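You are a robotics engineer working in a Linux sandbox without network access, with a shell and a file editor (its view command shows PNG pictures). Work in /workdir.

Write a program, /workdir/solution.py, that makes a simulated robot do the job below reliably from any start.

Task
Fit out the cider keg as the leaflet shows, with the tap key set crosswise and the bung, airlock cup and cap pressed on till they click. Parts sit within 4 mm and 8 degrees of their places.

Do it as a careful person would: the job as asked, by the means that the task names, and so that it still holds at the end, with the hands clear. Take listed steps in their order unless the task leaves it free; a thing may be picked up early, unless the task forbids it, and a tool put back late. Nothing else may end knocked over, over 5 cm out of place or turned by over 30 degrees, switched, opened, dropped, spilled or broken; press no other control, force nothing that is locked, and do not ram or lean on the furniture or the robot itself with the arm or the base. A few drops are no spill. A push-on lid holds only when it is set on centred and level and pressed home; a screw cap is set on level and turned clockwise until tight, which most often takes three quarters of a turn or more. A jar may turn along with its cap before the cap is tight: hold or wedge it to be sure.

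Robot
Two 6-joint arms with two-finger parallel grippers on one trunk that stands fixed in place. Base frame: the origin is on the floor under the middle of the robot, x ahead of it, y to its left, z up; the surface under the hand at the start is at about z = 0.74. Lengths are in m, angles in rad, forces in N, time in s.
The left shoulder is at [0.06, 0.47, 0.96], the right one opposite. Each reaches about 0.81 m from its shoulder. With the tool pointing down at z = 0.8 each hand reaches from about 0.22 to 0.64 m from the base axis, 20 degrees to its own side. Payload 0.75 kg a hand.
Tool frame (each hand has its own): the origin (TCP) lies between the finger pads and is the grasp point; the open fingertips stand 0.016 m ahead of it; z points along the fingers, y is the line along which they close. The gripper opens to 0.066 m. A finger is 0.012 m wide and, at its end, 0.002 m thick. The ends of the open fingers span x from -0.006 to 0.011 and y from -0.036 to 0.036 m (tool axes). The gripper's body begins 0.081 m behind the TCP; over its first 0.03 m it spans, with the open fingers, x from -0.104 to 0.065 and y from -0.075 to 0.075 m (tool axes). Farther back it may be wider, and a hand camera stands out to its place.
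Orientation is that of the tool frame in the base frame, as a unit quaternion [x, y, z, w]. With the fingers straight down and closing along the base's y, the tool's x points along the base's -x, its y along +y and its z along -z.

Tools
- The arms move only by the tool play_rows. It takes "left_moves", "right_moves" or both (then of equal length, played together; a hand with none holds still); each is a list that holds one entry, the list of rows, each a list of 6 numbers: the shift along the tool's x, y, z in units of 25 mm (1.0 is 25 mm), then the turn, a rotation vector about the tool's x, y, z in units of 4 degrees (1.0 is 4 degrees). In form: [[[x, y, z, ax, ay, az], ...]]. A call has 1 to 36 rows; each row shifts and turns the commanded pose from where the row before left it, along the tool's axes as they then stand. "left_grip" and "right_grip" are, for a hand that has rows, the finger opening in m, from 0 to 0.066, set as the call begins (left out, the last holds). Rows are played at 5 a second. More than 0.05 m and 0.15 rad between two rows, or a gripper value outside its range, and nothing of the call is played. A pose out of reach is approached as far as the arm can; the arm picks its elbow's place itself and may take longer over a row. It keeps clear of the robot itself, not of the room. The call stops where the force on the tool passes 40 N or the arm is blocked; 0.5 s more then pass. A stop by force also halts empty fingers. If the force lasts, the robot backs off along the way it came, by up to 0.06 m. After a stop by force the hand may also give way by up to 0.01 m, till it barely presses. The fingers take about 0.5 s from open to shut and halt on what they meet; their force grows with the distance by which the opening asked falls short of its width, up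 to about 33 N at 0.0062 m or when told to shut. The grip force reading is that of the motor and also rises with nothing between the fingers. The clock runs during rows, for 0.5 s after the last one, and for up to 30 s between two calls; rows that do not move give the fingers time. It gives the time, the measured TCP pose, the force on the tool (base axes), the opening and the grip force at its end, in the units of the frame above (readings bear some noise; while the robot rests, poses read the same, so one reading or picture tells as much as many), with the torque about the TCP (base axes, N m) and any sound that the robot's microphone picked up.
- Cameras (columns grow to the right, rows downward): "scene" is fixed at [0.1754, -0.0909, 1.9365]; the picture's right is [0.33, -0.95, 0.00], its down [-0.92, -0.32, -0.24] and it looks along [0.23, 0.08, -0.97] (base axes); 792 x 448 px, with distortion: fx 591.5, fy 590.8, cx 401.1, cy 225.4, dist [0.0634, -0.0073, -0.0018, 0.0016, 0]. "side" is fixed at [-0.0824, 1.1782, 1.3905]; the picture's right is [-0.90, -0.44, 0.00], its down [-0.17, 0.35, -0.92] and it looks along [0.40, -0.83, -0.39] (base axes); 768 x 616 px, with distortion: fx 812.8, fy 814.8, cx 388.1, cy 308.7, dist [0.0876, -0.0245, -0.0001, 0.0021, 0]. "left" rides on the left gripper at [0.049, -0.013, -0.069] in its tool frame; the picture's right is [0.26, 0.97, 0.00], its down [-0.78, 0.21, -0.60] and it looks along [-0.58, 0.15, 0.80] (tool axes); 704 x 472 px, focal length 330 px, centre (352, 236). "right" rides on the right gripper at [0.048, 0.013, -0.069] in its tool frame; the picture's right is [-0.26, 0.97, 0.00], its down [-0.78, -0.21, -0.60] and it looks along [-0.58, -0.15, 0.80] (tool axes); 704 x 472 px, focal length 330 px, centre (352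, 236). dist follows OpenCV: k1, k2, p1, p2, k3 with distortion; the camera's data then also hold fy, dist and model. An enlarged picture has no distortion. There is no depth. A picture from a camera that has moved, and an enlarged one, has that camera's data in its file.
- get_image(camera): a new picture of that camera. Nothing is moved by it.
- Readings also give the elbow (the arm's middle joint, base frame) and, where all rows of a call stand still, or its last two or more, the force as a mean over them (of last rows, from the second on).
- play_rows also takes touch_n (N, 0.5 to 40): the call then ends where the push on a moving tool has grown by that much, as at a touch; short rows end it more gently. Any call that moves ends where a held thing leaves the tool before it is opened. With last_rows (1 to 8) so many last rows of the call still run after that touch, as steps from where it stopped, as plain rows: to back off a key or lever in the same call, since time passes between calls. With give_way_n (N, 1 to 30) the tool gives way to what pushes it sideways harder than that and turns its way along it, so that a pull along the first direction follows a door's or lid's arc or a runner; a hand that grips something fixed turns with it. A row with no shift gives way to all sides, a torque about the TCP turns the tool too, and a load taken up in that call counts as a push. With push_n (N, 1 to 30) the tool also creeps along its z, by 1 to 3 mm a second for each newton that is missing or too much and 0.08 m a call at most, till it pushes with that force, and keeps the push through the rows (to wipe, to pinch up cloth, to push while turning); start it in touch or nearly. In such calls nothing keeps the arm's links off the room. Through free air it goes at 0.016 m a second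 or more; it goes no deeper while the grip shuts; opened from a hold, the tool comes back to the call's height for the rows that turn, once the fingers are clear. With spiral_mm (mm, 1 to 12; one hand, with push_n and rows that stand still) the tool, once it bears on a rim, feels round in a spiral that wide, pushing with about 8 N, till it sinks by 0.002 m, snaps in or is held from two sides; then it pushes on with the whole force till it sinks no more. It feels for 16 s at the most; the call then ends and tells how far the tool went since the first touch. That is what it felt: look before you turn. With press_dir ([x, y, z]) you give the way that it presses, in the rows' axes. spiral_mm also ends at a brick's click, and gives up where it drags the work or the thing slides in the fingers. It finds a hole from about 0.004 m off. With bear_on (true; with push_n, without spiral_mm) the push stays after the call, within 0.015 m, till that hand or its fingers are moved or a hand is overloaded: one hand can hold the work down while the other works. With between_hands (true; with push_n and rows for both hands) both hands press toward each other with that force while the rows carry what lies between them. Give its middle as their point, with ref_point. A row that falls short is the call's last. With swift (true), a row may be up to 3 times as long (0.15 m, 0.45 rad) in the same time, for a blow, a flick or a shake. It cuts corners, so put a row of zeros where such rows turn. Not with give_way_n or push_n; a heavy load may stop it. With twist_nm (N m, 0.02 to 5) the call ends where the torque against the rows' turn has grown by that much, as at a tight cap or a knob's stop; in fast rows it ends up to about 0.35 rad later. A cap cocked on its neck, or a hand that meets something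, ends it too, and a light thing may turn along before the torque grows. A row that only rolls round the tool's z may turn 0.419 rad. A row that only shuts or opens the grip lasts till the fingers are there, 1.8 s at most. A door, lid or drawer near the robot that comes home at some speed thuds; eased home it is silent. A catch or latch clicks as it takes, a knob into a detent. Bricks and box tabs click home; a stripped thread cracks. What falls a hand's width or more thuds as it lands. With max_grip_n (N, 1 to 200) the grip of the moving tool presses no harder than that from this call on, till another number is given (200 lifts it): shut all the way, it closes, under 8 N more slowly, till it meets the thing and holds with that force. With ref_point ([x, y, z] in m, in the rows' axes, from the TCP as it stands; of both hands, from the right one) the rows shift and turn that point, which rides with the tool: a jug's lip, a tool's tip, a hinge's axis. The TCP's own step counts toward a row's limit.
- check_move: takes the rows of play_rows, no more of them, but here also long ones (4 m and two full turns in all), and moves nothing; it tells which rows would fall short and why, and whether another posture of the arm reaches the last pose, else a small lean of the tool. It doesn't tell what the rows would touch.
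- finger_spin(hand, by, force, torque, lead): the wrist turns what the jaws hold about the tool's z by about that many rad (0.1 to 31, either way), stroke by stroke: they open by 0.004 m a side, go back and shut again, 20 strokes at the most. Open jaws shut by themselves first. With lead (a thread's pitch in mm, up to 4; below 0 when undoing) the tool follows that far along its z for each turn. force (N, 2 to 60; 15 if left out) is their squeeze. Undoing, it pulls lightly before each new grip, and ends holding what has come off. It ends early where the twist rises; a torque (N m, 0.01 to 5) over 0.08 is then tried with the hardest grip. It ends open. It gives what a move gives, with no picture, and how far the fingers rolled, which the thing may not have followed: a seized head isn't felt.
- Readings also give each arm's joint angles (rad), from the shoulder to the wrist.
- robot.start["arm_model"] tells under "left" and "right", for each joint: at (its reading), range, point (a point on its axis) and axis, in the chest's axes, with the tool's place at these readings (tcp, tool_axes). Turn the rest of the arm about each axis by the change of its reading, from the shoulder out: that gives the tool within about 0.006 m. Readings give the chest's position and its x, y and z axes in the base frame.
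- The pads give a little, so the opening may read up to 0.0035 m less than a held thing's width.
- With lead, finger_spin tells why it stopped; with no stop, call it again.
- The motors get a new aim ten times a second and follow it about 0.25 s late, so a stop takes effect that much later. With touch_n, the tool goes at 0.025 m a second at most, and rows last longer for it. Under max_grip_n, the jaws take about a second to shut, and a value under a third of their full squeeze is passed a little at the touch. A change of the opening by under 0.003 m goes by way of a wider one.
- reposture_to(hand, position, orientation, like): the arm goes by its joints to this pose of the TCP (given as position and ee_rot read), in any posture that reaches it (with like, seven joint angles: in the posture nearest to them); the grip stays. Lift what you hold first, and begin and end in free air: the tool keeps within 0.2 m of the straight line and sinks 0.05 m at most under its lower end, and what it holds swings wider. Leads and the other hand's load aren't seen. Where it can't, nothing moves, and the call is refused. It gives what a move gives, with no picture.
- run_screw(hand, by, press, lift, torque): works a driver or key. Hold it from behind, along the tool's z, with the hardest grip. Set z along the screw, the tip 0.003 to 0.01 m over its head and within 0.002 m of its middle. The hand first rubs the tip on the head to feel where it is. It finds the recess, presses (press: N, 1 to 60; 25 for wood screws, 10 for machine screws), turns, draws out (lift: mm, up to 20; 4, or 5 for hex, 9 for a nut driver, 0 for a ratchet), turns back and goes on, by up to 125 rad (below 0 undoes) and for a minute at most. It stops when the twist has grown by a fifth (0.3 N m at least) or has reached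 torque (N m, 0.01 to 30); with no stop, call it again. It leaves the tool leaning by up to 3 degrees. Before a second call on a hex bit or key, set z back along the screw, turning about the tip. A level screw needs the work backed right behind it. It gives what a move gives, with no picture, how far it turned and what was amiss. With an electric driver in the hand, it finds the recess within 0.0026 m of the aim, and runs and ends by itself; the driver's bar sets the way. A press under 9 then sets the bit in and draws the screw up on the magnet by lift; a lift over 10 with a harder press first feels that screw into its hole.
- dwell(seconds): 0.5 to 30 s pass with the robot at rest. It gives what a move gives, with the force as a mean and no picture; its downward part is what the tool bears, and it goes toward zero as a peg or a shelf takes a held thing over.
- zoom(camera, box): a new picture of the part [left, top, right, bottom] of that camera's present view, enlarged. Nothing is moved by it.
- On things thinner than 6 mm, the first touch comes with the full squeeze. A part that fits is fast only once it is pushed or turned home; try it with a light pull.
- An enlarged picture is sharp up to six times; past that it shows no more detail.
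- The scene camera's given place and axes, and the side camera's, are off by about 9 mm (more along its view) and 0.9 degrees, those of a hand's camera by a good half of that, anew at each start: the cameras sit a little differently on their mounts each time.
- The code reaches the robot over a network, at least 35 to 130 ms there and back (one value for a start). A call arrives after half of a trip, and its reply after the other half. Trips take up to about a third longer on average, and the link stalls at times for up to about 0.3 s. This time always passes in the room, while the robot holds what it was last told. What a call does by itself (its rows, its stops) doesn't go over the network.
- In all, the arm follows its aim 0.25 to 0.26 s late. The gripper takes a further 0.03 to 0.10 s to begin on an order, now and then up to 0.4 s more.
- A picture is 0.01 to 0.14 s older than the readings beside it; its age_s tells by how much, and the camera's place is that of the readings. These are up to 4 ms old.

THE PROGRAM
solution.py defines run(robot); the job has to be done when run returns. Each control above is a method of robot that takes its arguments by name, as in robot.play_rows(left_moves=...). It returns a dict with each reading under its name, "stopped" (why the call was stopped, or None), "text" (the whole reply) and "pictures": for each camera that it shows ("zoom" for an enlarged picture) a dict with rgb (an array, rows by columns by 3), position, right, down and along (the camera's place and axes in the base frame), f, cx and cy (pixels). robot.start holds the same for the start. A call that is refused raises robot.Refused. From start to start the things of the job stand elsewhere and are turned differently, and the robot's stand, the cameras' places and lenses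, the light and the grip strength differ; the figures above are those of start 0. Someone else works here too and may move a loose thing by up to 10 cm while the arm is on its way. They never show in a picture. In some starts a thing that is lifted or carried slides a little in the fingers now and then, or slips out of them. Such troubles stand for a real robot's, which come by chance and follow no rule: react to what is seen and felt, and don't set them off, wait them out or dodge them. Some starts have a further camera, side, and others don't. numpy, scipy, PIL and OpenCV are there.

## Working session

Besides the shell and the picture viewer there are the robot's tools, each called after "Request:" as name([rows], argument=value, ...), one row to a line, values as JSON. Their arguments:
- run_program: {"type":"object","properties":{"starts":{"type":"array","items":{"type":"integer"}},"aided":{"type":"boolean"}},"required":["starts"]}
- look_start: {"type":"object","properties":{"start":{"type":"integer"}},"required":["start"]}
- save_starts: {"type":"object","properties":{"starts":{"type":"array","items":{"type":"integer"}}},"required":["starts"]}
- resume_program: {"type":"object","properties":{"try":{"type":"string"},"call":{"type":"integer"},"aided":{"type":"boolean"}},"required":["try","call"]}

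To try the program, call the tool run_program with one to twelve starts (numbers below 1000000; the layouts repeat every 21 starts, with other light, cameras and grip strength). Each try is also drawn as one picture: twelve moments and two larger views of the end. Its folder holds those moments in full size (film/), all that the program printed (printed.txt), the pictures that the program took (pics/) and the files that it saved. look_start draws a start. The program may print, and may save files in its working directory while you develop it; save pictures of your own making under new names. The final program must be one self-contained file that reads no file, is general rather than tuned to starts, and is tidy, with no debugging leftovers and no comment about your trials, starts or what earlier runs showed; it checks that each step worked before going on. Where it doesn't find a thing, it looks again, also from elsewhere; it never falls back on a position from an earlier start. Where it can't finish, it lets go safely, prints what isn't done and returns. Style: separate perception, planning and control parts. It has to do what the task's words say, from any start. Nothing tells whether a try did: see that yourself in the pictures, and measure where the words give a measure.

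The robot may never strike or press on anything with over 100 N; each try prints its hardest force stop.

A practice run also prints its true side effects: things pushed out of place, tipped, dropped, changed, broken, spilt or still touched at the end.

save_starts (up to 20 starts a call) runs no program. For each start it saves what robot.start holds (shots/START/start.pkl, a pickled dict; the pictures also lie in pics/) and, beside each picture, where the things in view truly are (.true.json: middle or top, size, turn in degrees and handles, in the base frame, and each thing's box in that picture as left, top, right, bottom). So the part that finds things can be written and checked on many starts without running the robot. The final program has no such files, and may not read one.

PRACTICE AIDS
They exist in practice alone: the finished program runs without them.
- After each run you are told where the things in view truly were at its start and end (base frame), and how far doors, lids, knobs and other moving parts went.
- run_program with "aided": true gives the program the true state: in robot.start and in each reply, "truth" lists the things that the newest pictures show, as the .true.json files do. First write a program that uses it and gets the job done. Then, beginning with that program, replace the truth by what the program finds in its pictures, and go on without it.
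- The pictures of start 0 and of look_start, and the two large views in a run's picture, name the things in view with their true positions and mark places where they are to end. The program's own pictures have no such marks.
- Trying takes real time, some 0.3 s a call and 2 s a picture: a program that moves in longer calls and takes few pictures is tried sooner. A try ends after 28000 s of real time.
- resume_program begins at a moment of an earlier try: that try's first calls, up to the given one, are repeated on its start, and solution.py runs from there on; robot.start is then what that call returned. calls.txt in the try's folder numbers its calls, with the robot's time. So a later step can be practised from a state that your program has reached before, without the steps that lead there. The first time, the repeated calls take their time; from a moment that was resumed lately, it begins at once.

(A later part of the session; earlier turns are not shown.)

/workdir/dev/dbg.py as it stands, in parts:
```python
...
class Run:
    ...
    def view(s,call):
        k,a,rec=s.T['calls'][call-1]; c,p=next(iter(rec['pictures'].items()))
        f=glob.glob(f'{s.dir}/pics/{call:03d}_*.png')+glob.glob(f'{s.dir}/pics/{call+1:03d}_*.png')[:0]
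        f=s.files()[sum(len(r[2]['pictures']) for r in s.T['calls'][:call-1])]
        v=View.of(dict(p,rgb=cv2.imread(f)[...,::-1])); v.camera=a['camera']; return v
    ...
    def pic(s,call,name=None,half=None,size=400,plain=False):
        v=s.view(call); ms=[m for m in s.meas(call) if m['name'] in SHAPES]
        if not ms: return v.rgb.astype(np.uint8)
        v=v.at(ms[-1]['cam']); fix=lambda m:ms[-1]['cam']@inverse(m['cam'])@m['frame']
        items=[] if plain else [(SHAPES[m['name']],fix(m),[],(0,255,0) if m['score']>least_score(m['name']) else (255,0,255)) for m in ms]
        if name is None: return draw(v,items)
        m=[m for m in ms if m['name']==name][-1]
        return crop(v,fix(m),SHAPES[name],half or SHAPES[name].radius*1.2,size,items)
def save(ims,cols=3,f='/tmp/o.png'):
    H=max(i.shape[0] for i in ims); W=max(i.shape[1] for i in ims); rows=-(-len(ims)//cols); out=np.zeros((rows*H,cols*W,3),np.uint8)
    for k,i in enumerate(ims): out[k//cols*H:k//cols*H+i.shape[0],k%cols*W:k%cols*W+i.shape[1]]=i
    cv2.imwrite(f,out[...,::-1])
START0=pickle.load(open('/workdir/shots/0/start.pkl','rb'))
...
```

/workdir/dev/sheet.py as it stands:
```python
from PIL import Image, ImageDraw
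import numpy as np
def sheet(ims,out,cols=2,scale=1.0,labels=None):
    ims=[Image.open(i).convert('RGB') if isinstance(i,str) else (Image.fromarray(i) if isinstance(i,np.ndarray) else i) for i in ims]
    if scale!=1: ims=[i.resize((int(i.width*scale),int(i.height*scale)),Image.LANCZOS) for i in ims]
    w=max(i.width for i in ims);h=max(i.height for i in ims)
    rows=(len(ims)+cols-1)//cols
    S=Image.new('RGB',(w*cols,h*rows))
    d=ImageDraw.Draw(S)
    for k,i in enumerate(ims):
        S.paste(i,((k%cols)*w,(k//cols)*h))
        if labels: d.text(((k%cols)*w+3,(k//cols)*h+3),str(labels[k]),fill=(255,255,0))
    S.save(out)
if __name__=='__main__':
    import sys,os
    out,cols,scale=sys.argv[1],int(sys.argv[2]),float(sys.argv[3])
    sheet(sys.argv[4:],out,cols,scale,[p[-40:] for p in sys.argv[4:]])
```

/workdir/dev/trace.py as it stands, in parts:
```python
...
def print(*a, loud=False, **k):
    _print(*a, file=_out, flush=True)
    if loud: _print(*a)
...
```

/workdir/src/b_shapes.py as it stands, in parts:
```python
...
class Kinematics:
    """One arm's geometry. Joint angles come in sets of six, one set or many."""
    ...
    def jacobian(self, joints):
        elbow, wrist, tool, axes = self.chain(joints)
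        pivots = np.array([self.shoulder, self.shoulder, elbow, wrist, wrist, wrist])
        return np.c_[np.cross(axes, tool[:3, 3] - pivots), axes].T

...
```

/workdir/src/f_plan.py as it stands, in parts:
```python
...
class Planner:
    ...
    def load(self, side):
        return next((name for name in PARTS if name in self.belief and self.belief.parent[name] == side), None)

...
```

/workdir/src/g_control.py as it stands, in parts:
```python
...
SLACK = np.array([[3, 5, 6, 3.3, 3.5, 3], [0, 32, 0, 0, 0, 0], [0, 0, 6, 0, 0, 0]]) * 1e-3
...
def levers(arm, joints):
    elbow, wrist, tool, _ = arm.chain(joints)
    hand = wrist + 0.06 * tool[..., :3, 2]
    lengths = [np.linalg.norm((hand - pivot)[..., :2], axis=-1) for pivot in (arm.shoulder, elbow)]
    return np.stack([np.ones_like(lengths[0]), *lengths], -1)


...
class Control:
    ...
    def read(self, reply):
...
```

```bash
cd /workdir; cat src/e_sight.py
```

```text
# ======================================================================================
# Perception: finding things and keeping track of them
# ======================================================================================

TABLE_LOW, TABLE_HIGH = np.array([0.17, -0.68]), np.array([0.92, 0.68])
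CELL = 2.5 * MM

# Colours as log(red / green) and log(blue / green), less those of the table, and how many
# times as strong they can look.
TINTS = {"keg": (0.42, -0.39, 1.2), "tall block": (0.26, -0.26, 1.2), "low block": (0.23, -0.23, 1.2),
         "key": (0.39, -0.36, 1.2), "thermometer": (0.13, -0.08, 2.2), "bung": (0.67, -0.36, 1.3),
         "cup": (0.08, -0.06, 3.2), "bell": (0.28, -0.72, 1.5), "cap": (0.84, -0.11, 1.4),
         "leaflet": (0.13, -0.1, 2.0)}

# The ways a thing can rest: its tilt, and the angles (degrees) that it may be turned to.
ANY_WAY, HALF_WAY = range(0, 360, 15), range(0, 180, 15)
RESTS = {"keg": [(0, range(0, 360, 10))], "tall block": [(0, range(0, 180, 8))],
         "low block": [(0, range(0, 90, 10))], "leaflet": [(0, range(-126, -50, 4))],
         "key": [(80, ANY_WAY), (180, HALF_WAY)],
         "thermometer": [(0, [0]), (180, [0]), (74, ANY_WAY)],
         "bung": [(0, [0]), (180, [0]), (66, ANY_WAY), (90, ANY_WAY)],
         "cup": [(0, [0]), (180, [0]), (90, ANY_WAY)],
         "bell": [(0, [0]), (180, [0]), (90, ANY_WAY)],
         "cap": [(0, [0]), (180, [0]), (90, ANY_WAY)]}

KEY_HOLES = np.array([[33, 0, 48], [-33, 0, 48]]) * MM
IN_HOLE = spread(0.7 * MM, (1 * DEG, 1 * DEG, 10 * DEG))

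ENOUGH_EDGES = 25
FIT_NOISE = spread(0.2 * MM, 0.15 * DEG)
SLID = spread((3 * MM, 0.2 * MM, 3 * MM), (1 * DEG, 5 * DEG, 1 * DEG))
ASKEW = spread((1.5 * MM, 1.5 * MM, 4 * MM), 4 * DEG)
READING_NOISE = spread(0.35 * MM, 0.1 * DEG)


@functools.lru_cache(None)
def filling(name):
    """Points all through a thing, in its own frame."""
    shape = SHAPES[name]
    points = np.random.default_rng(0).uniform(shape.low, shape.high, (6000, 3))
    return points[shape.distance(points) < 0][:500]


def resting(name, turn, spot):
    """The pose of a thing that rests on the table, turned so, with its middle over the spot."""
    shape = SHAPES[name]
    lowest = shape.low[2] if turn[2, 2] > 0.999 else (shape.edges(np.ones(3), 2 * MM)[0] @ turn[2]).min()
    return pose(np.r_[spot[:2] - (turn @ shape.middle)[:2], TABLE_Z - lowest], turn)


def colour_logs(rgb):
    logs = np.log(rgb + 10)
    return np.stack([logs[..., 0] - logs[..., 1], logs[..., 2] - logs[..., 1], logs.mean(-1)], -1)


def likeness(name, colours):
    """How well colours, less that of the table round them, go with a thing (0 to 1)."""
    tint, most = np.array(TINTS[name][:2]), TINTS[name][2]
    nearest = np.clip(colours[..., :2] @ tint / (tint @ tint), 0.8, most)[..., None] * tint
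    alike = np.exp(-0.5 * np.sum((colours[..., :2] - nearest) ** 2, -1) / (0.028 + 0.11 * np.linalg.norm(tint)) ** 2)
    return alike * np.clip(colours[..., 2] / 0.16, 0, 1) if SHAPES[name].clear else alike


class TableMap:
    """What a view shows of the table, as colours on a level grid."""

    def __init__(self, view, covers):
        self.view = view
        self.grid = np.stack(np.meshgrid(*(np.arange(a, b, CELL) for a, b in zip(TABLE_LOW, TABLE_HIGH)),
                                         TABLE_Z, indexing="ij"), -1)[:, :, 0]
        pixels = view.project(self.grid)
        coarse = self.grid[::2, ::2]
        behind = hidden(coarse.reshape(-1, 3), view.eye, covers).reshape(coarse.shape[:2])
        behind = behind.repeat(2, 0).repeat(2, 1)[:len(pixels), :pixels.shape[1]]
        self.free = view.contains(pixels) & ~behind
        logs = colour_logs(view.sample(pixels))
        usual = np.median(logs[self.free], 0) if self.free.any() else np.zeros(3)
        bare = (self.free & (np.linalg.norm(logs[..., :2] - usual[:2], axis=-1) < 0.06))[..., None].astype(np.float32)
        sums = cv2.GaussianBlur(np.concatenate([logs * bare, bare], -1), (0, 0), 16)
        self.ground = (sums[..., :3] + 0.01 * usual) / (sums[..., 3:] + 0.01)
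        self.colours = logs - self.ground

    def ground_at(self, point):
        behind = self.view.on_level(self.view.project(point), TABLE_Z)
        i, j = np.clip(((behind[:2] - TABLE_LOW) / CELL).astype(int), 0, np.array(self.free.shape) - 1)
        return self.ground[i, j]

    def spots(self, name, count):
        """The likeliest places of a thing's middle, by its colour and size."""
        shape = SHAPES[name]
        alike = (likeness(name, self.colours) * self.free).astype(np.float32)
        size = 0.3 * np.prod((shape.high - shape.low)[:2]) ** 0.5 / CELL
        score = cv2.GaussianBlur(alike, (0, 0), size) - cv2.GaussianBlur(alike, (0, 0), 2.5 * size)
        peaks = np.argwhere((score >= cv2.dilate(score, np.ones((4 * int(size) + 1,) * 2))) & (score > 0.04))
        peaks = peaks[np.argsort(-score[tuple(peaks.T)])[:count]]
        return [self.view.on_level(self.view.project(self.grid[i, j]), TABLE_Z + shape.middle[2]) for i, j in peaks]


class Sight:
    """Takes pictures and enters what they show into the belief."""

    def __init__(self, robot, belief):
        self.robot, self.belief = robot, belief
        self.lenses = {camera: View.of(robot.start["pictures"][camera]) for camera in ("scene", *SIDES)}
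        belief.put("scene camera", self.lenses["scene"].frame, SCENE_CAMERA_ERROR)
        self.mounts = {side: inverse(belief[side]) @ self.lenses[side].frame for side in SIDES}
        for side in SIDES:
            belief.put(side + " camera", self.mounts[side], HAND_CAMERA_ERROR, side)
            belief.put(side + " fingers", np.eye(4), spread(1e-5, 1e-5), side)

    def view(self, camera, point=None, half_width=None):
        """A new picture, enlarged round a point if one is given."""
        lens = self.lenses[camera].at(self.belief[camera + " camera"])
        half, middle = lens.size / 2, lens.size / 2
        if point is not None:
            half = half * np.clip(half_width / lens.pixel_size(point) / half.min(), 1 / 6, 1)
            middle = np.clip(lens.project(point), half, lens.size - half)
        if camera in SIDES and half[0] > 0.45 * lens.size[0]:
            picture = self.robot.get_image(camera=camera)["pictures"][camera]
        else:
            box_ = np.clip(np.r_[middle - half, middle + half], 0, np.tile(lens.size, 2)).round(1)
            picture = self.robot.zoom(camera=camera, box=box_.tolist())["pictures"]["zoom"]
        view = View.of(picture)
        if camera in SIDES:
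            joints = self.belief.arms[camera].joints(view.frame @ inverse(self.mounts[camera]))
            if np.abs(joints - self.belief.joints[camera]).max() < 0.05:
                self.belief.joints[camera] = joints
        view.camera = camera
        return view

    def aligned(self, view):
        return view.at(self.belief[view.camera + " camera"])

    def covers(self, camera, *but):
        """What may stand between a camera and a thing."""
        arms = [(*link, 1.5 * MM if side == camera else 8 * MM) for side in SIDES for link in self.belief.body(side)]
        return arms + [(*thing, 1.2 * MM) for thing in self.belief.things(*but)]

    def match(self, view, name, shape, covers, noise):
        """Fits a thing near where it is expected. Returns the fit and its prior covariance."""
        expected = self.belief[name]
        prior = self.belief.doubt(name, view.camera + " camera") + noise
        view, middle = self.aligned(view), apply(expected, shape.middle)
        to_middle = lever(middle - expected[:3, 3])[:3]
        across = (view.frame[:3, :2].T @ to_middle)
        doubt = np.sqrt(np.linalg.eigvalsh(across @ prior @ across.T)[-1])
        starts = [expected]
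        if doubt > 0.8 * MM:
            cell = max(shape.radius / 70, doubt / 14, view.pixel_size(middle))
            starts += [frame for _, frame in scan(view, shape, [expected], 3.5 * doubt, cell, covers)]
        reach = np.clip(3 * doubt, 1.5 * MM, max(shape.radius / 14, 2.5 * MM))
        fits = [fit_pose([view], shape, start, expected, prior, covers, reach) for start in starts]
        for fit in fits:
            step = step_between(expected, fit.frame)
            fit.score *= np.exp(-max(step @ np.linalg.solve(prior, step) - 9, 0) / 60) * min(fit.count / ENOUGH_EDGES, 1)
        return max(fits, key=lambda fit: fit.score), prior

    def measure(self, view, name):
        """Corrects the belief by a thing's place in the view. False if it isn't there, None if it is hidden."""
        noise = FIT_NOISE if self.belief.parent[name] == view.camera else FIT_NOISE + READING_NOISE
        fit, prior = self.match(view, name, SHAPES[name], self.covers(view.camera, name), noise)
        if fit.score < least_score(name):
            return None if fit.count < ENOUGH_EDGES else False
        self.belief.learn(name, view.camera + " camera", fit, prior)
        return True

    def check(self, camera, name):
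        """Measures a thing in a new picture that is enlarged round it."""
        shape = SHAPES[name]
        doubt = np.sqrt(np.diag(self.belief.doubt(name, camera + " camera"))[:3].max())
        middle = apply(self.belief[name], shape.middle)
        return self.measure(self.view(camera, middle, 1.1 * shape.radius + 3 * doubt + 5 * MM), name)

    def confirm(self, side, names, within=np.inf):
        """Measures things with a hand's camera and returns those that aren't there.

        The scene camera is asked too if one isn't seen, or if the last one's place beside
        the first is less sure than within.
        """
        view = self.view(side)
        found = {name: [self.measure(view, name)] for name in names}
        if not all(map(any, found.values())) or np.diag(self.belief.doubt(names[-1], names[0]))[:2].max() > within ** 2:
            points = np.array([apply(self.belief[name], SHAPES[name].middle) for name in names])
            view = self.view("scene", points.mean(0), 0.13)
            for name in names:
                found[name].append(self.measure(view, name))
        return [name for name in names if False in found[name] and True not in found[name]]

    def track(self, side, name):
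        """Measures a part in a hand or in its seat, searching wider if it has shifted. False if it isn't seen."""
        view, covariance = self.view(side), self.belief.covariance.copy()
        doubt, pivot = (SLID, PAD) if self.belief.parent[name] in SIDES else (ASKEW, None)
        for share in (0, 1, 4):
            self.belief.loosen(name, share * doubt, pivot)
            if self.measure(view, name):
                return True
        self.belief.covariance = covariance
        return False

    def measure_fingers(self, view):
        """Finds where a hand's camera sits by the fingers in its picture."""
        name = view.camera + " fingers"
        shape = finger_ends(round(self.belief.opening[view.camera] / MM, 1))
        fit, prior = self.match(view, name, shape, [], spread(0.1 * MM, 0.1 * DEG))
        if fit.score > 0.7:
            self.belief.learn(name, view.camera + " camera", fit, prior)
        return fit.score > 0.7

    def table_map(self, view, *but):
        covers = [(shape, frame, margin + 4 * MM) for shape, frame, margin in self.covers(view.camera, *but)]
        return TableMap(self.aligned(view), covers)

    def search(self, view, name, tries=3):
        """Looks for a thing all over the table that the view shows. False if it isn't there."""
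        table, best = self.table_map(view, name), None
        for spot in table.spots(name, tries):
            close = self.view(view.camera, spot, 1.5 * SHAPES[name].radius + 20 * MM)
            fit, prior = self.recognise(self.aligned(close), view.camera, name, spot, table)
            if best is None or fit.score > best[0].score:
                best = fit, prior, close
            if fit.score > least_score(name) + 0.15:
                break
        if best is None or best[0].score < least_score(name):
            return False
        fit, prior, close = best
        turn = fit.frame[:3, :3] if name in PARTS else rot_about(2, heading_of(fit.frame))
        self.belief.put(name, resting(name, turn, apply(fit.frame, SHAPES[name].middle)), prior)
        prior = self.belief.doubt(name, view.camera + " camera") + FIT_NOISE
        fit = fit_pose([self.aligned(close)], SHAPES[name], fit.frame, self.belief[name], prior,
                       self.covers(view.camera, name), 2 * MM)
        self.belief.learn(name, view.camera + " camera", fit, prior)
        return True

    def search_block(self, camera):
        """Looks for the key in the holes of the tall block. False if it isn't there."""
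        view, fits = self.view(camera, apply(self.belief["tall block"], KEY_HOLES.mean(0)), 70 * MM), []
        for hole, turn in itertools.product(KEY_HOLES, range(0, 180, 30)):
            self.belief.put("key", pose(hole, rot_about(2, turn * DEG)), IN_HOLE, "tall block")
            fit, _ = self.match(view, "key", SHAPES["key"], self.covers(camera, "key"), FIT_NOISE)
            fits.append((fit.score, self.belief.value["key"]))
        self.belief.put("key", max(fits, key=lambda pair: pair[0])[1], IN_HOLE, "tall block")
        if not self.measure(view, "key"):
            self.belief.drop("key")
        return "key" in self.belief

    def recognise(self, view, camera, name, spot, table):
        """The best fit of a thing near a spot, over all the ways that it can rest."""
        shape, covers = SHAPES[name], self.covers(camera, name)
        cell = max(shape.radius / 45, 0.7 * MM)
        best = Fit(None, None, 0.0, 0), None
        for tilt, headings in RESTS[name]:
            turns = [rot_about(2, heading * DEG) @ rot_about(0, tilt * DEG) for heading in headings]
            frames = [resting(name, turn, spot) for turn in turns]
            height, sway = (5 * MM, (2 if tilt % 180 == 0 else 7) * DEG) if name in PARTS else (0.3 * MM, 0.1 * DEG)
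            rest = spread((50 * MM, 50 * MM, height), (sway, sway, 10 * DEG))
            slack = rest + self.level_doubt(camera, spot)
            for _, start in scan(view, shape, frames, 0.6 * shape.radius + 10 * MM, cell, covers):
                turn = min(turns, key=lambda turn: -np.sum(turn * start[:3, :3]))
                middle = view.on_level(view.project(apply(start, shape.middle)), apply(frames[0], shape.middle)[2])
                expected = resting(name, turn, middle)
                fit = fit_pose([view], shape, expected, expected, slack, covers, 6 * cell, 4)
                inside = apply(fit.frame, filling(name))
                inside = inside[~hidden(inside, view.eye, covers) & view.contains(view.project(inside))]
                if len(inside) < 60:
                    continue
                colours = colour_logs(view.sample(view.project(inside)[None])) - table.ground_at(spot)
                fit.score *= min(1, likeness(name, colours).mean() / 0.3) * min(1, fit.count / 40)
                fit.score *= 1 if tilt == 0 or name == "thermometer" else 0.9
                if fit.score > best[0].score:
                    best = fit, rest
        return best

    def level_doubt(self, camera, point):
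        """The covariance of the table's pose at a point, as a camera sees it."""
        frame, slope = self.belief.locate(camera + " camera")
        slope = lever(point - frame[:3, 3]) @ slope
        return slope @ self.belief.covariance @ slope.T


PARTS = ["key", "thermometer", "bung", "cup", "bell", "cap"]


def least_score(name):
    return 0.36 if SHAPES[name].clear else 0.5


def heading_of(frame):
    return np.arctan2(frame[1, 0], frame[0, 0])
```

```bash
cd /workdir; sed -n 1,75p src/b_shapes.py; python - <<'E'
import json,glob
for s in range(21):
    f=glob.glob(f'/workdir/shots/{s}/pics/*scene*.true.json') or glob.glob(f'/workdir/shots/{s}/*scene*.true.json')
    d=json.load(open(f[0])); d=d if isinstance(d,list) else d.get('things',d)
    print(s,[(t['name'].split()[-1],t.get('tilt')) for t in d if t.get('tilt')])
E
grep -n "search scene" runs/031_start8/log.txt
```

```text
def barrel_radius(x):
    return 75.8 - 13.8 * (x / 100) ** 2


def socket(radius, bore, bottom, top, x):
    """An upright tube with a chamfered mouth, x along the keg."""
    profile = [(0, bottom), (radius, bottom), (radius, top), (bore + 1.5, top), (bore, top - 1.5),
               (bore, bottom + 2), (0, bottom + 2)]
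    return Lathe(profile, [(radius, bottom), (radius, top), (bore, top - 1.5)], pose([x * MM, 0, 0]))


def lengthwise(height):
    return pose(height * MM * UP, rot_about(1, np.pi / 2))


def hole_rim(radius, height, x=0):
    return Lathe([(0, height - 1), (radius, height - 1), (radius, height), (0, height)], [(radius, height)],
                 pose([x * MM, 0, 0]))


# The keg's origin is on the table under the bunghole, with x toward the tap. A part's origin
# is at its lower end as fitted, with z upward.
SHAPES = {
    "keg": Shape(
        Lathe([(0, -94), (57, -94), (57, -100), *((barrel_radius(x), x) for x in range(-100, 101, 20)),
               (57, 100), (57, 94), (0, 94)],
              [(barrel_radius(x) + 0.6, end * x) for x in (27.8, 40, 83.6, 97.8) for end in (1, -1)],
              lengthwise(95.8)),
        Lathe([(0, 160), (21.9, 160), (21.9, 179.1), (13.2, 179.1), (13.2, 165), (0, 165)],
              [(21.9, 179.1), (13.2, 179.1)]),
        socket(8.8, 3.35, 160, 183, -51.8),
        socket(12, 7.3, 50.2, 77, 141.7),
        Lathe([(0, 29), (5.5, 29), (7, 51), (0, 51)], frame=pose([141.7 * MM, 0, 0])),
        Lathe([(0, 94), (8.2, 94), (8.2, 132), (0, 132)], frame=lengthwise(62.9)),
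        *(Hull([(end * x, side * y, z) for x in (55.5, 72) for y, z in ((76.4, 0), (76.4, 15), (50, 50))
                for side in (1, -1)]) for end in (1, -1))),
    "tall block": Shape(box((-65, 65), (-40, 40), (0, 72), drawn=True)),
    "low block": Shape(box((-35, 35), (-35, 35), (0, 28), drawn=True), hole_rim(5.3, 28)),
    "key": Shape(
        Lathe([(0, 0), (5.5, 0), (7, 2), (7, 24), (10.5, 24), (10.5, 28), (4.5, 34), (0, 34)],
              [(5.5, 0), (7, 2), (10.5, 24), (10.5, 28)]),
        box((-22, 22), (-6, 6), (34, 46), drawn=True, rounding=2)),
    "thermometer": Shape(Lathe([(0, 0), (1.2, 0), (3, 6), (3, 60), (20, 64), (20, 76), (0, 76)],
                               [(1.2, 0), (20, 64), (20, 76)])),
    "bung": Shape(Lathe([(5.2, 0), (11.2, 0), (13, 5), (13, 17), (18, 17), (18, 29.2), (17.2, 30), (6.7, 30),
                         (5.2, 28.5)], [(11.2, 0), (18, 17), (18, 29.2), (5.2, 28.5)])),
    "cup": Shape(Lathe([(0, 0), (3.4, 0), (4.9, 3), (4.9, 23), (18, 26), (18, 72), (15.5, 72), (15.5, 29), (4.9, 29),
                        (4.9, 75), (3.1, 79), (0, 79)], [(3.4, 0), (18, 26), (18, 72), (15.5, 72), (3.1, 79)]),
                 clear=True),
    "bell": Shape(Lathe([(0, 0), (11, 0), (11, 43), (9, 45), (0, 45)], [(11, 0), (9, 0), (11, 43), (9, 45)])),
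    "cap": Shape(Lathe([(0, 0), (21, 0), (21, 25), (19, 27), (0, 27)], [(21, 0), (18.3, 0), (21, 25), (19, 27)])),
    "leaflet": Shape(Hull([(x, y, z) for y, z in ((0, 0), (135, 265), (193, 0)) for x in (-210, 210)],
                          [(0, 1), (0, 2), (1, 3), (2, 3)])),
}


PAD = np.array([3.4, 0, 8]) * MM
FINGERTIP = np.array([7, 0, 16.3]) * MM
WIDEST = 66 * MM


@functools.lru_cache(64)
def finger_ends(opening):
    """The tapered ends of both fingers in the tool frame, for an opening in mm."""
    corners = [(8.2, -0.1, 16.3), (-1.4, -0.1, 16.3), (17.1, 4.1, -26.7), (-16.7, 4.1, -26.7),
               (8.2, 2.7, 16.3), (-1.4, 2.7, 16.3), (17.1, 20.8, -26.7), (-16.7, 20.8, -26.7)]
    return Shape(*(Hull([(x, end * (opening / 2 + y), z) for x, y, z in corners], [(0, 1), (1, 3), (4, 6)])
                   for end in (1, -1)))


@functools.lru_cache(64)
def hand_shape(opening):
    """The whole hand in the tool frame, as a thing to see past and to keep clear of."""
0 [('thermometer', 180)]
1 [('thermometer', 4)]
2 [('thermometer', 180)]
3 [('thermometer', 180)]
4 [('thermometer', 180)]
5 [('thermometer', 180)]
6 [('thermometer', 180)]
7 [('thermometer', 180)]
8 [('thermometer', 180)]
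9 [('thermometer', 180)]
10 [('thermometer', 180)]
11 [('thermometer', 180)]
12 [('thermometer', 180)]
13 [('thermometer', 180)]
14 [('thermometer', 74)]
15 [('thermometer', 180)]
16 [('thermometer', 180)]
17 [('thermometer', 180)]
18 [('thermometer', 1)]
19 [('thermometer', 180)]
20 [('thermometer', 180)]
4:   #4 search scene keg [539.6 -37.8 831.5] tilt 0
5:   #5 search scene leaflet [828.3 -241.4 872.5] tilt 0
6:   #6 search scene tall block [531.4 328.4 776.0] tilt 0
7:   #7 search scene low block [593.6 -252.1 754.0] tilt 0
10:   #9 search scene bung [294.9 248.2 754.8] tilt 0
11:   #10 search scene cap [414.0 -260.8 754.1] tilt 0
12:   #11 search scene bell [521.1 -293.8 762.9] tilt 179
13:   #12 search scene thermometer [462.9 332.2 778.0] tilt 180
14:   #13 search scene cup [346.3 -271.6 779.3] tilt 0
133:   #106 search scene thermometer [442.9 282.1 777.7] tilt 180
```

```bash
cd /workdir; cat > /tmp/v.py <<'E'
exec(open('/workdir/dev/dbg.py').read())
R=Run('031_start8')
ims=[R.view(11).rgb.astype(np.uint8)[::1,::1]]
ims[0]=cv2.resize(ims[0],(400,int(400*ims[0].shape[0]/ims[0].shape[1])))
for c in (239,243,253,257,275,276,288): ims.append(R.pic(c,'bell',0.045,400,plain=True))
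save(ims,4)
E
python /tmp/v.py
```

```text
(no output)
```

View /tmp/o.png

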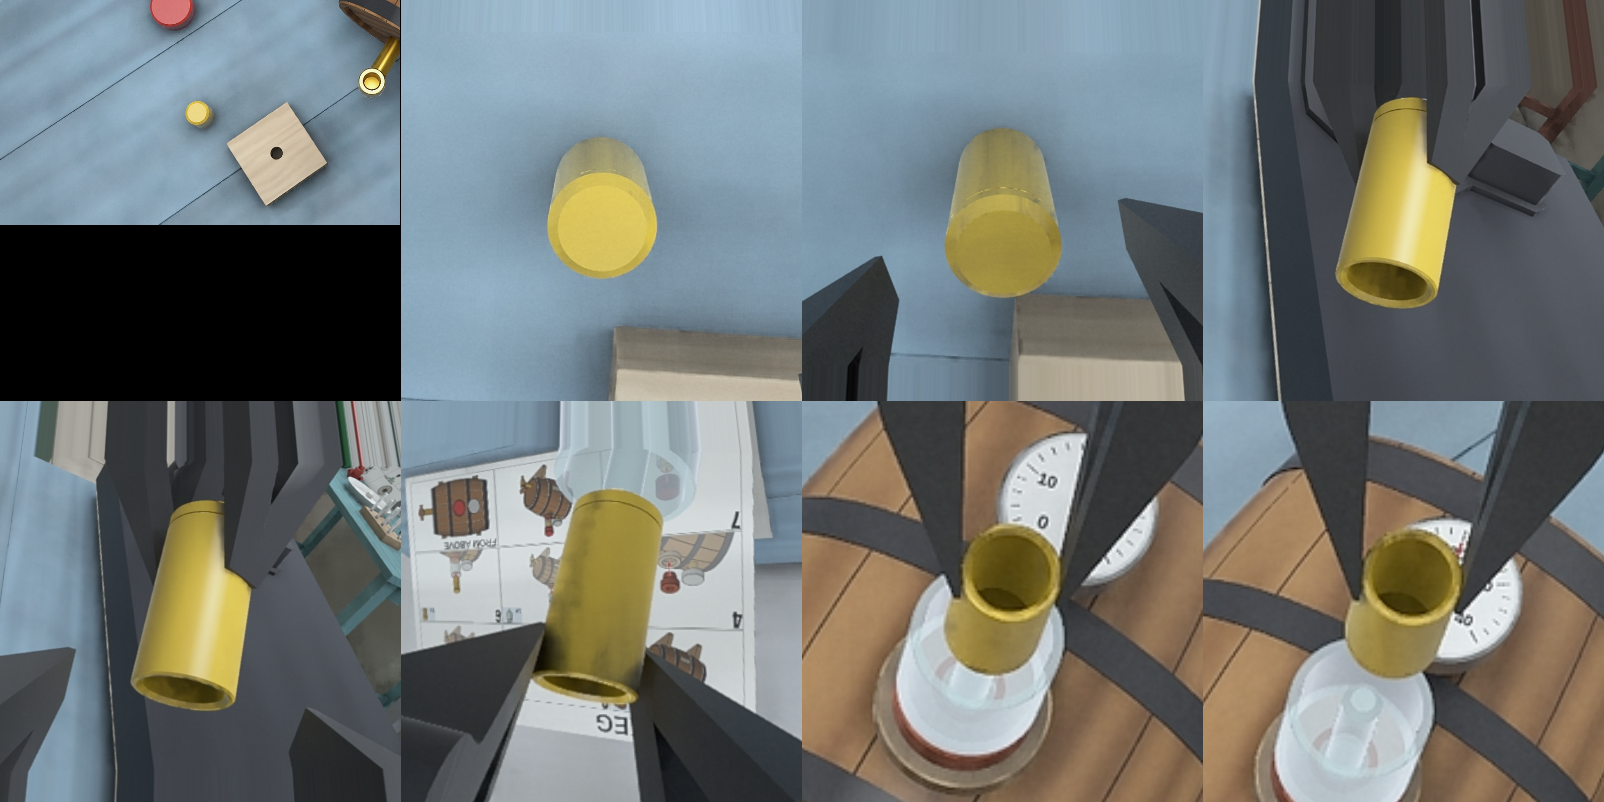

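```bash
cd /workdir; show(){ L=runs/$1/log.txt; n=$(grep -n "SETBACK $2" $L | head -1 | cut -d: -f1); echo "== $1"; sed -n "$((n-$3)),$((n+${4:-0}))p" $L | cut -c1-130; }; show 031_start9 "the key" 24; show 031_start9 "the bung" 22; show 031_start16 "the cup" 22; show 031_start12 "the left" 22
```

```text
== 031_start9
   #79 see l/key 0.73 n49 d[-0.2 -0.0 0.2][-1.0 0.2 0.6] sd[1.4 1.8 1.2]
#79 t=154 INSERT key o21 c2.4
   #80 move l 207mm short[-0.8 -2.0 -0.2][-0.3 0.3 0.3] F[-16.6 4.5 -2.0]
   #81 see l/keg 0.70 n49 d[0.0 0.4 0.3][-0.0 -0.0 0.1] sd[1.4 1.3 1.1]
   #81 see l/key 0.67 n51 d[-0.2 0.7 -1.2][1.8 0.9 0.2] sd[1.4 2.6 2.2]
   #82 see s/keg 0.86 n200 d[0.3 -0.4 0.8][-0.0 -0.0 -0.1] sd[0.8 0.8 1.0]
   #82 see s/key 0.76 n40 d[-0.2 1.3 0.6][-0.4 -0.3 -1.5] sd[0.8 1.0 1.2]
      key in seat: [3.0 -2.2 133.1] tilt [-1.5 0.5]
   #83 move l 55mm short[3.6 2.6 0.9][-0.2 -0.5 0.3] F[3.3 -0.6 2.8]
   #84 see l/keg 0.81 n61 d[-0.0 0.9 0.2][-0.1 -0.0 0.1] sd[0.7 0.8 0.6]
   #84 see l/key 0.75 n52 d[0.8 -0.5 -0.6][1.0 -0.1 0.1] sd[1.5 2.6 2.2]
      key in seat: [-1.1 3.3 77.5] tilt [-0.9 0.2]
   #85 move l 34mm short[-0.2 -1.2 0.7][-0.6 -0.1 -0.2] F[-1.2 -0.8 3.0]
   #86 see l/keg 0.78 n51 d[-0.5 -0.3 -0.5][0.0 0.2 0.0] sd[0.6 0.7 0.5]
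   #86 see l/key 0.71 n52 d[0.0 -0.2 -0.0][-0.2 0.2 0.1] sd[1.5 2.6 2.2]
      key in seat: [1.4 -1.3 42.8] tilt [-0.3 -0.0]
   #87 move l 15mm short[-0.2 1.7 -1.3][0.2 0.2 0.1] F[4.0 -0.4 3.0]
   #88 move l 2mm short[1.2 0.4 3.1][0.4 -0.5 -0.2] F[2.1 0.3 4.6]
   #89 move l 3mm short[-2.0 -1.5 -1.0][-0.2 0.2 -0.1] F[-10.8 2.7 -1.4]
   #90 move l 3mm short[0.4 0.2 2.7][-0.3 -0.1 -0.1] F[9.1 -2.0 -3.3]
   #91 move l 9mm short[-0.7 0.1 -8.7][0.5 0.2 0.0] F[-5.5 1.7 7.6]
   #92 see l/keg 0.81 n53 d[-0.1 0.0 -0.1][-0.0 0.1 0.2] sd[0.5 0.6 0.5]
   #92 see l/key 0.75 n46 d[-0.4 1.3 -1.0][0.9 0.2 0.1] sd[1.5 2.6 2.3]
      key in seat: [0.6 -1.3 23.6] tilt [-0.3 0.1]
#92 SETBACK the key doesn't go in
== 031_start9
   #175 see l/bung 0.79 n102 d[0.5 -0.1 -0.2][-0.0 -0.1 0.0] sd[1.7 0.9 1.0]
#175 t=298 INSERT bung o58 c0.2
   #176 move l 306mm short[1.7 0.3 -1.4][-0.0 0.2 -0.1] F[-15.6 12.4 -7.4]
   #177 see l/keg 0.87 n62 d[0.5 0.5 1.0][-0.0 -0.2 -0.1] sd[1.1 1.1 0.9]
   #177 see l/bung 0.75 n102 d[-0.0 0.0 -0.1][0.1 0.1 0.0] sd[2.6 0.5 2.0]
      bung in seat: [-1.6 -0.3 97.7] tilt [-0.1 0.0]
   #178 move l 26mm short[-1.0 -1.6 0.7][-0.0 -0.4 0.1] F[15.8 -14.7 4.2]
   #179 see l/keg 0.87 n79 d[-0.2 -0.1 0.3][-0.0 -0.1 -0.1] sd[0.7 0.7 0.7]
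   #179 see l/bung 0.70 n102 d[0.1 -0.1 -0.0][-0.2 -0.1 -0.0] sd[2.6 0.5 2.0]
      bung in seat: [1.1 0.3 71.4] tilt [0.4 0.0]
   #180 move l 34mm short[0.1 -0.3 -1.4][0.1 -0.0 0.3] F[14.9 -12.7 3.6]
   #181 see l/keg 0.79 n94 d[-0.2 0.1 0.0][-0.1 -0.2 -0.0] sd[0.7 0.6 0.6]
   #181 see l/bung 0.74 n102 d[-0.2 0.0 0.1][0.0 0.2 -0.0] sd[2.6 0.5 2.0]
      bung in seat: [0.4 -0.2 39.0] tilt [0.2 0.2]
   #182 move l 18mm short[-0.1 -0.0 2.4][-0.1 -0.1 -0.2] F[-2.8 4.1 1.4]
   #183 move l 2mm short[1.6 -0.4 2.5][-0.3 -0.6 -0.2] F[-5.5 3.0 -5.1]
   #184 move l 3mm short[-1.1 -0.2 -1.5][-0.2 0.4 0.1] F[14.7 -11.9 2.3]
   #185 move l 2mm short[1.0 -1.1 1.2][-0.1 -0.4 0.0] F[-2.2 1.7 -5.6]
   #186 move l 11mm short[-0.8 2.1 -6.6][0.4 0.6 0.0] F[-3.7 3.4 7.3]
   #187 see l/keg 0.76 n84 d[-0.2 0.2 -0.3][0.0 -0.1 -0.1] sd[0.6 0.5 0.5]
   #187 see l/bung 0.62 n94 d[-0.9 0.0 0.3][0.2 2.7 -0.1] sd[2.6 0.5 2.0]
      bung in seat: [-0.3 -2.2 15.5] tilt [2.0 -0.7]
#187 SETBACK the bung doesn't go in
== 031_start16
   #175 move r 24mm short[-1.0 -1.5 -1.2][-0.2 0.0 -0.0] F[14.3 13.7 5.7]
   #176 see r/keg 0.71 n57 d[-0.1 0.2 -0.0][-0.0 0.0 0.0] sd[0.7 0.7 0.7]
   #176 see r/bung 0.30 n8 d[0.1 0.4 0.2][-0.0 0.0 -0.0] sd[0.6 0.6 0.7]
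   #176 see r/cup 0.58 n170 d[-0.0 -0.1 -0.0][-0.0 0.1 0.0] sd[2.5 2.8 2.0]
   #177 see s/keg 0.90 n134 d[-0.1 0.0 0.3][0.0 -0.0 0.0] sd[0.7 0.5 1.0]
   #177 see s/bung 0.00 n0 d[0.0 0.0 0.0][0.0 0.0 0.0] sd[0.6 0.5 1.0]
   #177 see s/cup 0.26 n7 d[-0.1 -0.6 0.0][0.2 -0.1 -0.0] sd[0.7 0.7 1.1]
      cup in seat: [-0.4 2.6 77.9] tilt [0.2 -0.1]
   #178 move r 36mm short[1.3 0.8 0.2][0.1 -0.3 -0.1] F[12.0 12.4 3.5]
   #179 see r/keg 0.60 n80 d[-0.1 0.1 0.1][0.0 -0.0 0.1] sd[0.6 0.6 0.6]
   #179 see r/bung 0.79 n55 d[0.3 0.4 -0.2][-0.1 0.1 -0.0] sd[0.6 0.6 0.7]
   #179 see r/cup 0.59 n170 d[-0.0 -0.0 0.0][-0.0 0.0 0.0] sd[2.5 2.8 2.0]
      cup in seat: [-1.5 -1.1 42.5] tilt [0.2 0.0]
   #180 move r 17mm short[0.0 0.9 1.5][0.1 0.0 -0.1] F[1.5 2.0 4.9]
   #181 move r 2mm short[0.4 -1.2 0.8][0.2 -0.1 0.0] F[-10.1 -10.3 -3.6]
   #182 move r 2mm short[-0.9 0.1 1.0][-0.3 -0.3 0.0] F[10.4 10.4 0.8]
   #183 move r 1mm short[-1.4 0.8 -0.1][0.1 0.2 -0.0] F[11.6 9.9 1.1]
   #184 move r 12mm short[0.6 -1.2 -5.8][-0.4 0.6 -0.1] F[8.5 6.9 8.9]
   #185 see r/keg 0.61 n93 d[-0.0 0.0 0.3][0.0 -0.0 0.0] sd[0.6 0.5 0.5]
   #185 see r/bung 0.61 n84 d[0.3 0.4 0.3][-0.0 0.0 -0.0] sd[0.5 0.5 0.6]
   #185 see r/cup 0.60 n167 d[0.0 -0.0 -0.0][0.0 0.0 0.0] sd[2.5 2.8 2.0]
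      cup in seat: [-1.3 2.4 20.4] tilt [-0.4 -0.7]
#185 SETBACK the cup doesn't go in
== 031_start12
   #133 see l/bung 0.92 n118 d[0.9 0.5 -0.7][-0.3 -0.5 -3.6] sd[1.6 2.2 3.6]
   #134 move l 52mm short[0.6 1.0 -0.5][0.0 -0.1 0.2] F[-9.0 -0.1 2.6]
   #135 see l/bung 0.91 n115 d[0.3 -0.3 -0.6][0.0 0.1 1.5] sd[0.6 0.6 0.7]
   #136 move l 34mm short[-2.0 -0.4 -1.6][0.2 0.2 -0.0] F[-5.7 1.5 3.7]
   #137 see l/bung 0.89 n115 d[0.3 -0.2 0.3][-0.0 -0.0 0.3] sd[0.5 0.5 0.5]
   #138 move l 20mm short[0.3 -0.2 0.6][-0.1 0.2 0.4] F[-9.7 1.5 3.9]
   #139 grip l 0 -> 34.7 F30
   #140 move l 45mm short[-0.8 0.2 -0.9][-0.1 0.1 -0.2] F[11.7 -1.6 -5.5]
   #141 see l/bung 0.88 n92 d[0.2 -0.2 0.6][-0.0 -0.2 0.0] sd[1.2 1.4 1.0]
#141 t=224 INSERT bung o58 c0.6
   #142 move l 402mm short[-1.2 -1.0 -2.6][0.1 -0.1 -0.2] F[-9.8 10.9 -2.3]
   #143 see l/keg 0.80 n22 d[0.7 0.8 0.1][0.0 -0.0 0.1] sd[1.2 1.3 1.1]
   #143 see l/bung 0.86 n92 d[-0.0 0.0 -0.1][0.0 0.0 -0.0] sd[1.8 1.8 2.0]
      bung in seat: [-1.3 0.3 72.8] tilt [-0.2 -0.0]
   #144 move l 36mm short[2.8 1.0 -2.1][-0.0 -0.3 0.3] F[15.1 -16.8 2.2]
   #145 see l/keg 0.87 n124 d[0.5 0.0 -0.2][-0.1 -0.1 -0.2] sd[0.8 0.7 0.7]
   #145 see l/bung 0.85 n92 d[-0.1 0.1 -0.0][0.1 0.1 0.0] sd[1.8 1.8 2.0]
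      bung in seat: [2.5 1.2 38.4] tilt [-0.5 0.2]
   #146 move l 18mm short[-3.2 -1.4 -10.1][0.8 0.9 -0.4] F[1.1 -1.3 3.1]
   #147 move l 11mm short[0.3 -0.9 9.0][-0.7 -0.4 0.2] F[4.2 -3.6 3.7]
   #148 move l 9mm short[1.5 -0.4 -6.3][0.5 0.4 0.1] F[13.9 -13.9 -0.3]
   #149 move l 7mm short[-1.5 0.0 7.3][-0.2 -0.4 0.0] F[-12.7 12.3 -2.1]
#149 SETBACK the left hand is held up
```

```bash
cd /workdir; cat > /tmp/v.py <<'E'
exec(open('/workdir/dev/dbg.py').read())
np.set_printoptions(precision=1)
def show(run,calls):
    R=Run(run); print(run)
    for m in R.T['moves']:
        if m['call'] in calls:
            A=Kinematics(m['side'],START0); k,a,r=R.T['calls'][m['call']-1]; rows=np.array(a[m['side']+'_moves'][0])
            tau=A.jacobian(m['q']).T@np.r_[r[m['side']+'_contact_force'],r[m['side']+'_moment']]
            print(m['call'],'n',len(rows),'want',(m['path'][-1]-m['q0'])*1e3,'got',(m['q']-m['q0'])*1e3,'lead0',(m['aim0']-m['q0'])*1e3,'tau',tau,'slack',(levers(A,m['q'])@SLACK*1e3)[:3])
    print('q',m['q'])
show('031_start12',range(142,150)); show('031_start9',[85,87,88,89,90,91,180,182,183,184,185,186]); show('031_start16',range(178,185))
E
python /tmp/v.py
```

```text
031_start12
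142 n 21 want [  703.3    49.1  -765.9 -1249.1   165.4  1776.3] got [  701.1    52.3  -780.5 -1248.7   176.6  1778.7] lead0 [  0.4 -24.3  13.1   0.6   3.5  -2. ] tau [-0.3  0.7  2.3 -0.1  2.  -0. ] slack [ 3.  24.5  8.1]
144 n 7 want [   1.7  -23.   164.5   -9.4 -144.     8.2] got [   4.2  -27.1  162.9   -1.2 -133.8    2.4] lead0 [ 3.6 13.9  9.1 -5.6 -5.   6. ] tau [ 0.5 -0.9 -3.8  0.1 -3.   0. ] slack [ 3.  24.5  8.1]
146 n 4 want [ -2.    3.7  55.6 -11.5 -67.3  10.4] got [ -5.7  -7.2  52.8 -17.7 -73.7  15.9] lead0 [  3.1 -27.7  16.7  -9.  -10.2   9.7] tau [ 0.1 -2.  -1.5  0.  -0.5  0. ] slack [ 3.  24.5  8.1]
147 n 4 want [ 3.7 10.9  2.8  6.2  6.5 -5.5] got [  3.  19.  11.   7.   3. -11.] lead0 [-1.   9.9  9.5 -0.3 -0.5  0.1] tau [-0.4 -2.5 -2.3 -0.1 -1.  -0.1] slack [ 3.  24.5  8.1]
148 n 3 want [ 0.7 -8.1 -8.2 -0.8  3.5  5.5] got [  2. -26.  10.  -2.  -8.   7.] lead0 [ 3.4 21.5  5.1  2.8  5.4  0. ] tau [-0.3  0.6 -2.6 -0.  -2.2  0. ] slack [ 3.  24.4  8.1]
149 n 3 want [ -1.3  17.9 -18.2   1.2  11.5  -1.5] got [ -4.  32. -24.   9.  10.  -8.] lead0 [  2.3 -21.5 -11.1  -2.7   6.5   2.2] tau [ 0.4  1.6  3.7  0.1  2.6 -0. ] slack [ 3.  24.6  8.1]
q [-0.7 -0.4  1.9  0.   1.6 -0.1]
031_start9
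85 n 6 want [  -9.3   41.1   45.8   79.   -60.7 -100.7] got [ -8.5  40.1  45.6  63.7 -62.8 -88.7] lead0 [ 2.8 25.1  6.5  3.  -6.  -3.2] tau [ 1.  -1.7 -0.8  0.3  0.4 -0. ] slack [ 3.  23.9  7.9]
87 n 4 want [  1.1  21.8  12.6  33.7 -22.1 -45.3] got [  3.1  21.8  10.4  37.8 -23.4 -47.8] lead0 [-2.2 23.1  7.4  2.1 -2.9 -1.8] tau [-0.6 -2.2 -1.9  0.4 -0.5 -0. ] slack [ 3.  23.9  7.9]
88 n 3 want [-2.   0.   2.2 -4.   1.4  2.5] got [-2.  2. 10.  7. -2.  0.] lead0 [ 1.9 23.9  9.1  1.2 -2.8 -1.6] tau [-0.6 -3.2 -2.2  0.6 -0.4  0. ] slack [ 3.  23.8  7.9]
89 n 3 want [ -0.   -2.   -7.8 -11.    3.4   2.5] got [ -2.   0. -16. -19.   4.   8.] lead0 [-3.  22.8  4.9 -6.3  5.4  4.4] tau [ 1.1  1.7  2.9 -0.5  1.6  0.1] slack [ 3.  23.9  7.9]
90 n 3 want [ 2.  -2.   8.2  8.  -0.6 -5.5] got [ 4.  0. 11.  3. -6. -3.] lead0 [-1.9  5.1 -4.9 -0.3  3.2  0. ] tau [-1.2  1.4 -0.8 -0.1 -1.3 -0. ] slack [ 3.  23.8  7.9]
91 n 5 want [ -2.   16.4   3.5  24.  -10.6 -29.2] got [ -4.   5.   0.  26.  -1. -23.] lead0 [  1.9 -12.5   6.4   6.    0.5  -4.3] tau [ 0.7 -4.3 -1.5  0.5  0.9 -0. ] slack [ 3.  23.9  7.9]
180 n 6 want [   4.9   -9.2  133.1  -24.6 -115.8   51.8] got [   3.1  -13.7  136.4  -19.9 -118.7   43.8] lead0 [ -1.4 -24.   11.   -7.2  -5.    5.8] tau [ 0.8 -1.5 -4.6 -0.2 -3.6  0. ] slack [ 3.  22.7  7.9]
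182 n 4 want [  3.1   6.3  49.3 -16.8 -47.2  30.9] got [  3.7  10.   50.2 -19.7 -48.1  36.9] lead0 [  4.6 -18.6   5.5  -6.4   0.9   5.9] tau [-1.  -0.8  0.5 -0.2  0.9 -0. ] slack [ 3.  22.8  7.9]
183 n 3 want [-0.6 -3.7 -0.9  2.9  0.9 -6. ] got [ 0.  0. -3.  7. 11. -6.] lead0 [ 2.7 20.8  7.4 -1.8 -3.   0. ] tau [ 0.6  2.9  2.9  0.5  1.2 -0. ] slack [ 3.  22.7  7.9]
184 n 3 want [ -0.6  -3.7   2.1  -4.1 -10.1   0. ] got [  0.  -4.   0. -12. -11.   0.] lead0 [ -3.  -12.8   0.8   1.    0.5  -3. ] tau [ 0.5 -1.1 -4.3 -0.3 -3.3  0. ] slack [ 3.  22.7  7.9]
185 n 3 want [-0.6  0.3  2.1  7.9  0.9  0. ] got [-2. -2.  8. 12.  2. -3.] lead0 [ -3.3 -22.6   9.1  -0.3  -3.   -2.8] tau [ 0.   3.1  2.4  0.3  0.6 -0. ] slack [ 3.  22.7  7.9]
186 n 5 want [  1.4   7.4  25.2 -11.  -34.8  17.9] got [  4.   4.  13. -14. -31.  19.] lead0 [ -2.3 -19.1   4.9   1.    2.9  -0.9] tau [-0.4 -4.2 -1.5 -0.3  0.6  0. ] slack [ 3.  22.8  7.9]
q [-0.7 -0.4  1.9  0.1  1.6 -0. ]
031_start16
178 n 7 want [  -1.5  -25.4  163.1    0.9 -137.3   -9.1] got [  -1.9  -28.6  167.6    4.  -134.2  -11.4] lead0 [  1.1 -27.7  14.5  -3.4  -8.6  -5.7] tau [ 0.  -0.9 -4.1  0.  -3.1 -0. ] slack [ 3.  22.1  8. ]
180 n 4 want [ -0.5   5.3  46.5  -1.4 -53.6  -1.5] got [ -1.6   3.3  54.7  -1.3 -58.9  -4. ] lead0 [ -4.4 -21.3   8.5   3.5  -5.8  -3.9] tau [ 0.2 -2.6 -2.1  0.2 -0.6  0.1] slack [ 3.  22.1  8. ]
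181 n 3 want [ 1.   2.1 -8.2 -0.   5.3  2.6] got [  4.   7. -15.  -4.  10.   7.] lead0 [-2.5 22.9  5.  -3.3 -0.7 -1.6] tau [0.1 1.5 4.  0.  2.8 0. ] slack [ 3.  22.2  8. ]
182 n 3 want [-3.  -4.9  6.8  4.  -4.7 -4.4] got [-7. -2.  5. 14. -5. -9.] lead0 [ 1.4 19.4 -5.  -1.1  0.9  0.6] tau [-0.1  0.1 -3.  -0.  -2.6 -0. ] slack [ 3.  22.2  8. ]
183 n 3 want [  4.   -2.9   1.8 -10.    0.3   4.6] got [  2.  -2.   0. -12.   0.   2.] lead0 [ -0.8 -22.6   8.9   0.3  -3.3  -0.5] tau [-0.8 -0.1 -3.3 -0.1 -2.9  0. ] slack [ 3.  22.1  8. ]
184 n 6 want [  2.    1.6  37.5   3.1 -38.    0.4] got [  5.  -7.  37.   0. -42.   2.] lead0 [  4.1 -22.6   8.9  -2.2  -0.7   4.4] tau [-0.8 -4.5 -5.2 -0.2 -2.3  0. ] slack [ 3.  22.1  8. ]
q [-0.7 -0.4  1.9  0.   1.6 -0. ]
```

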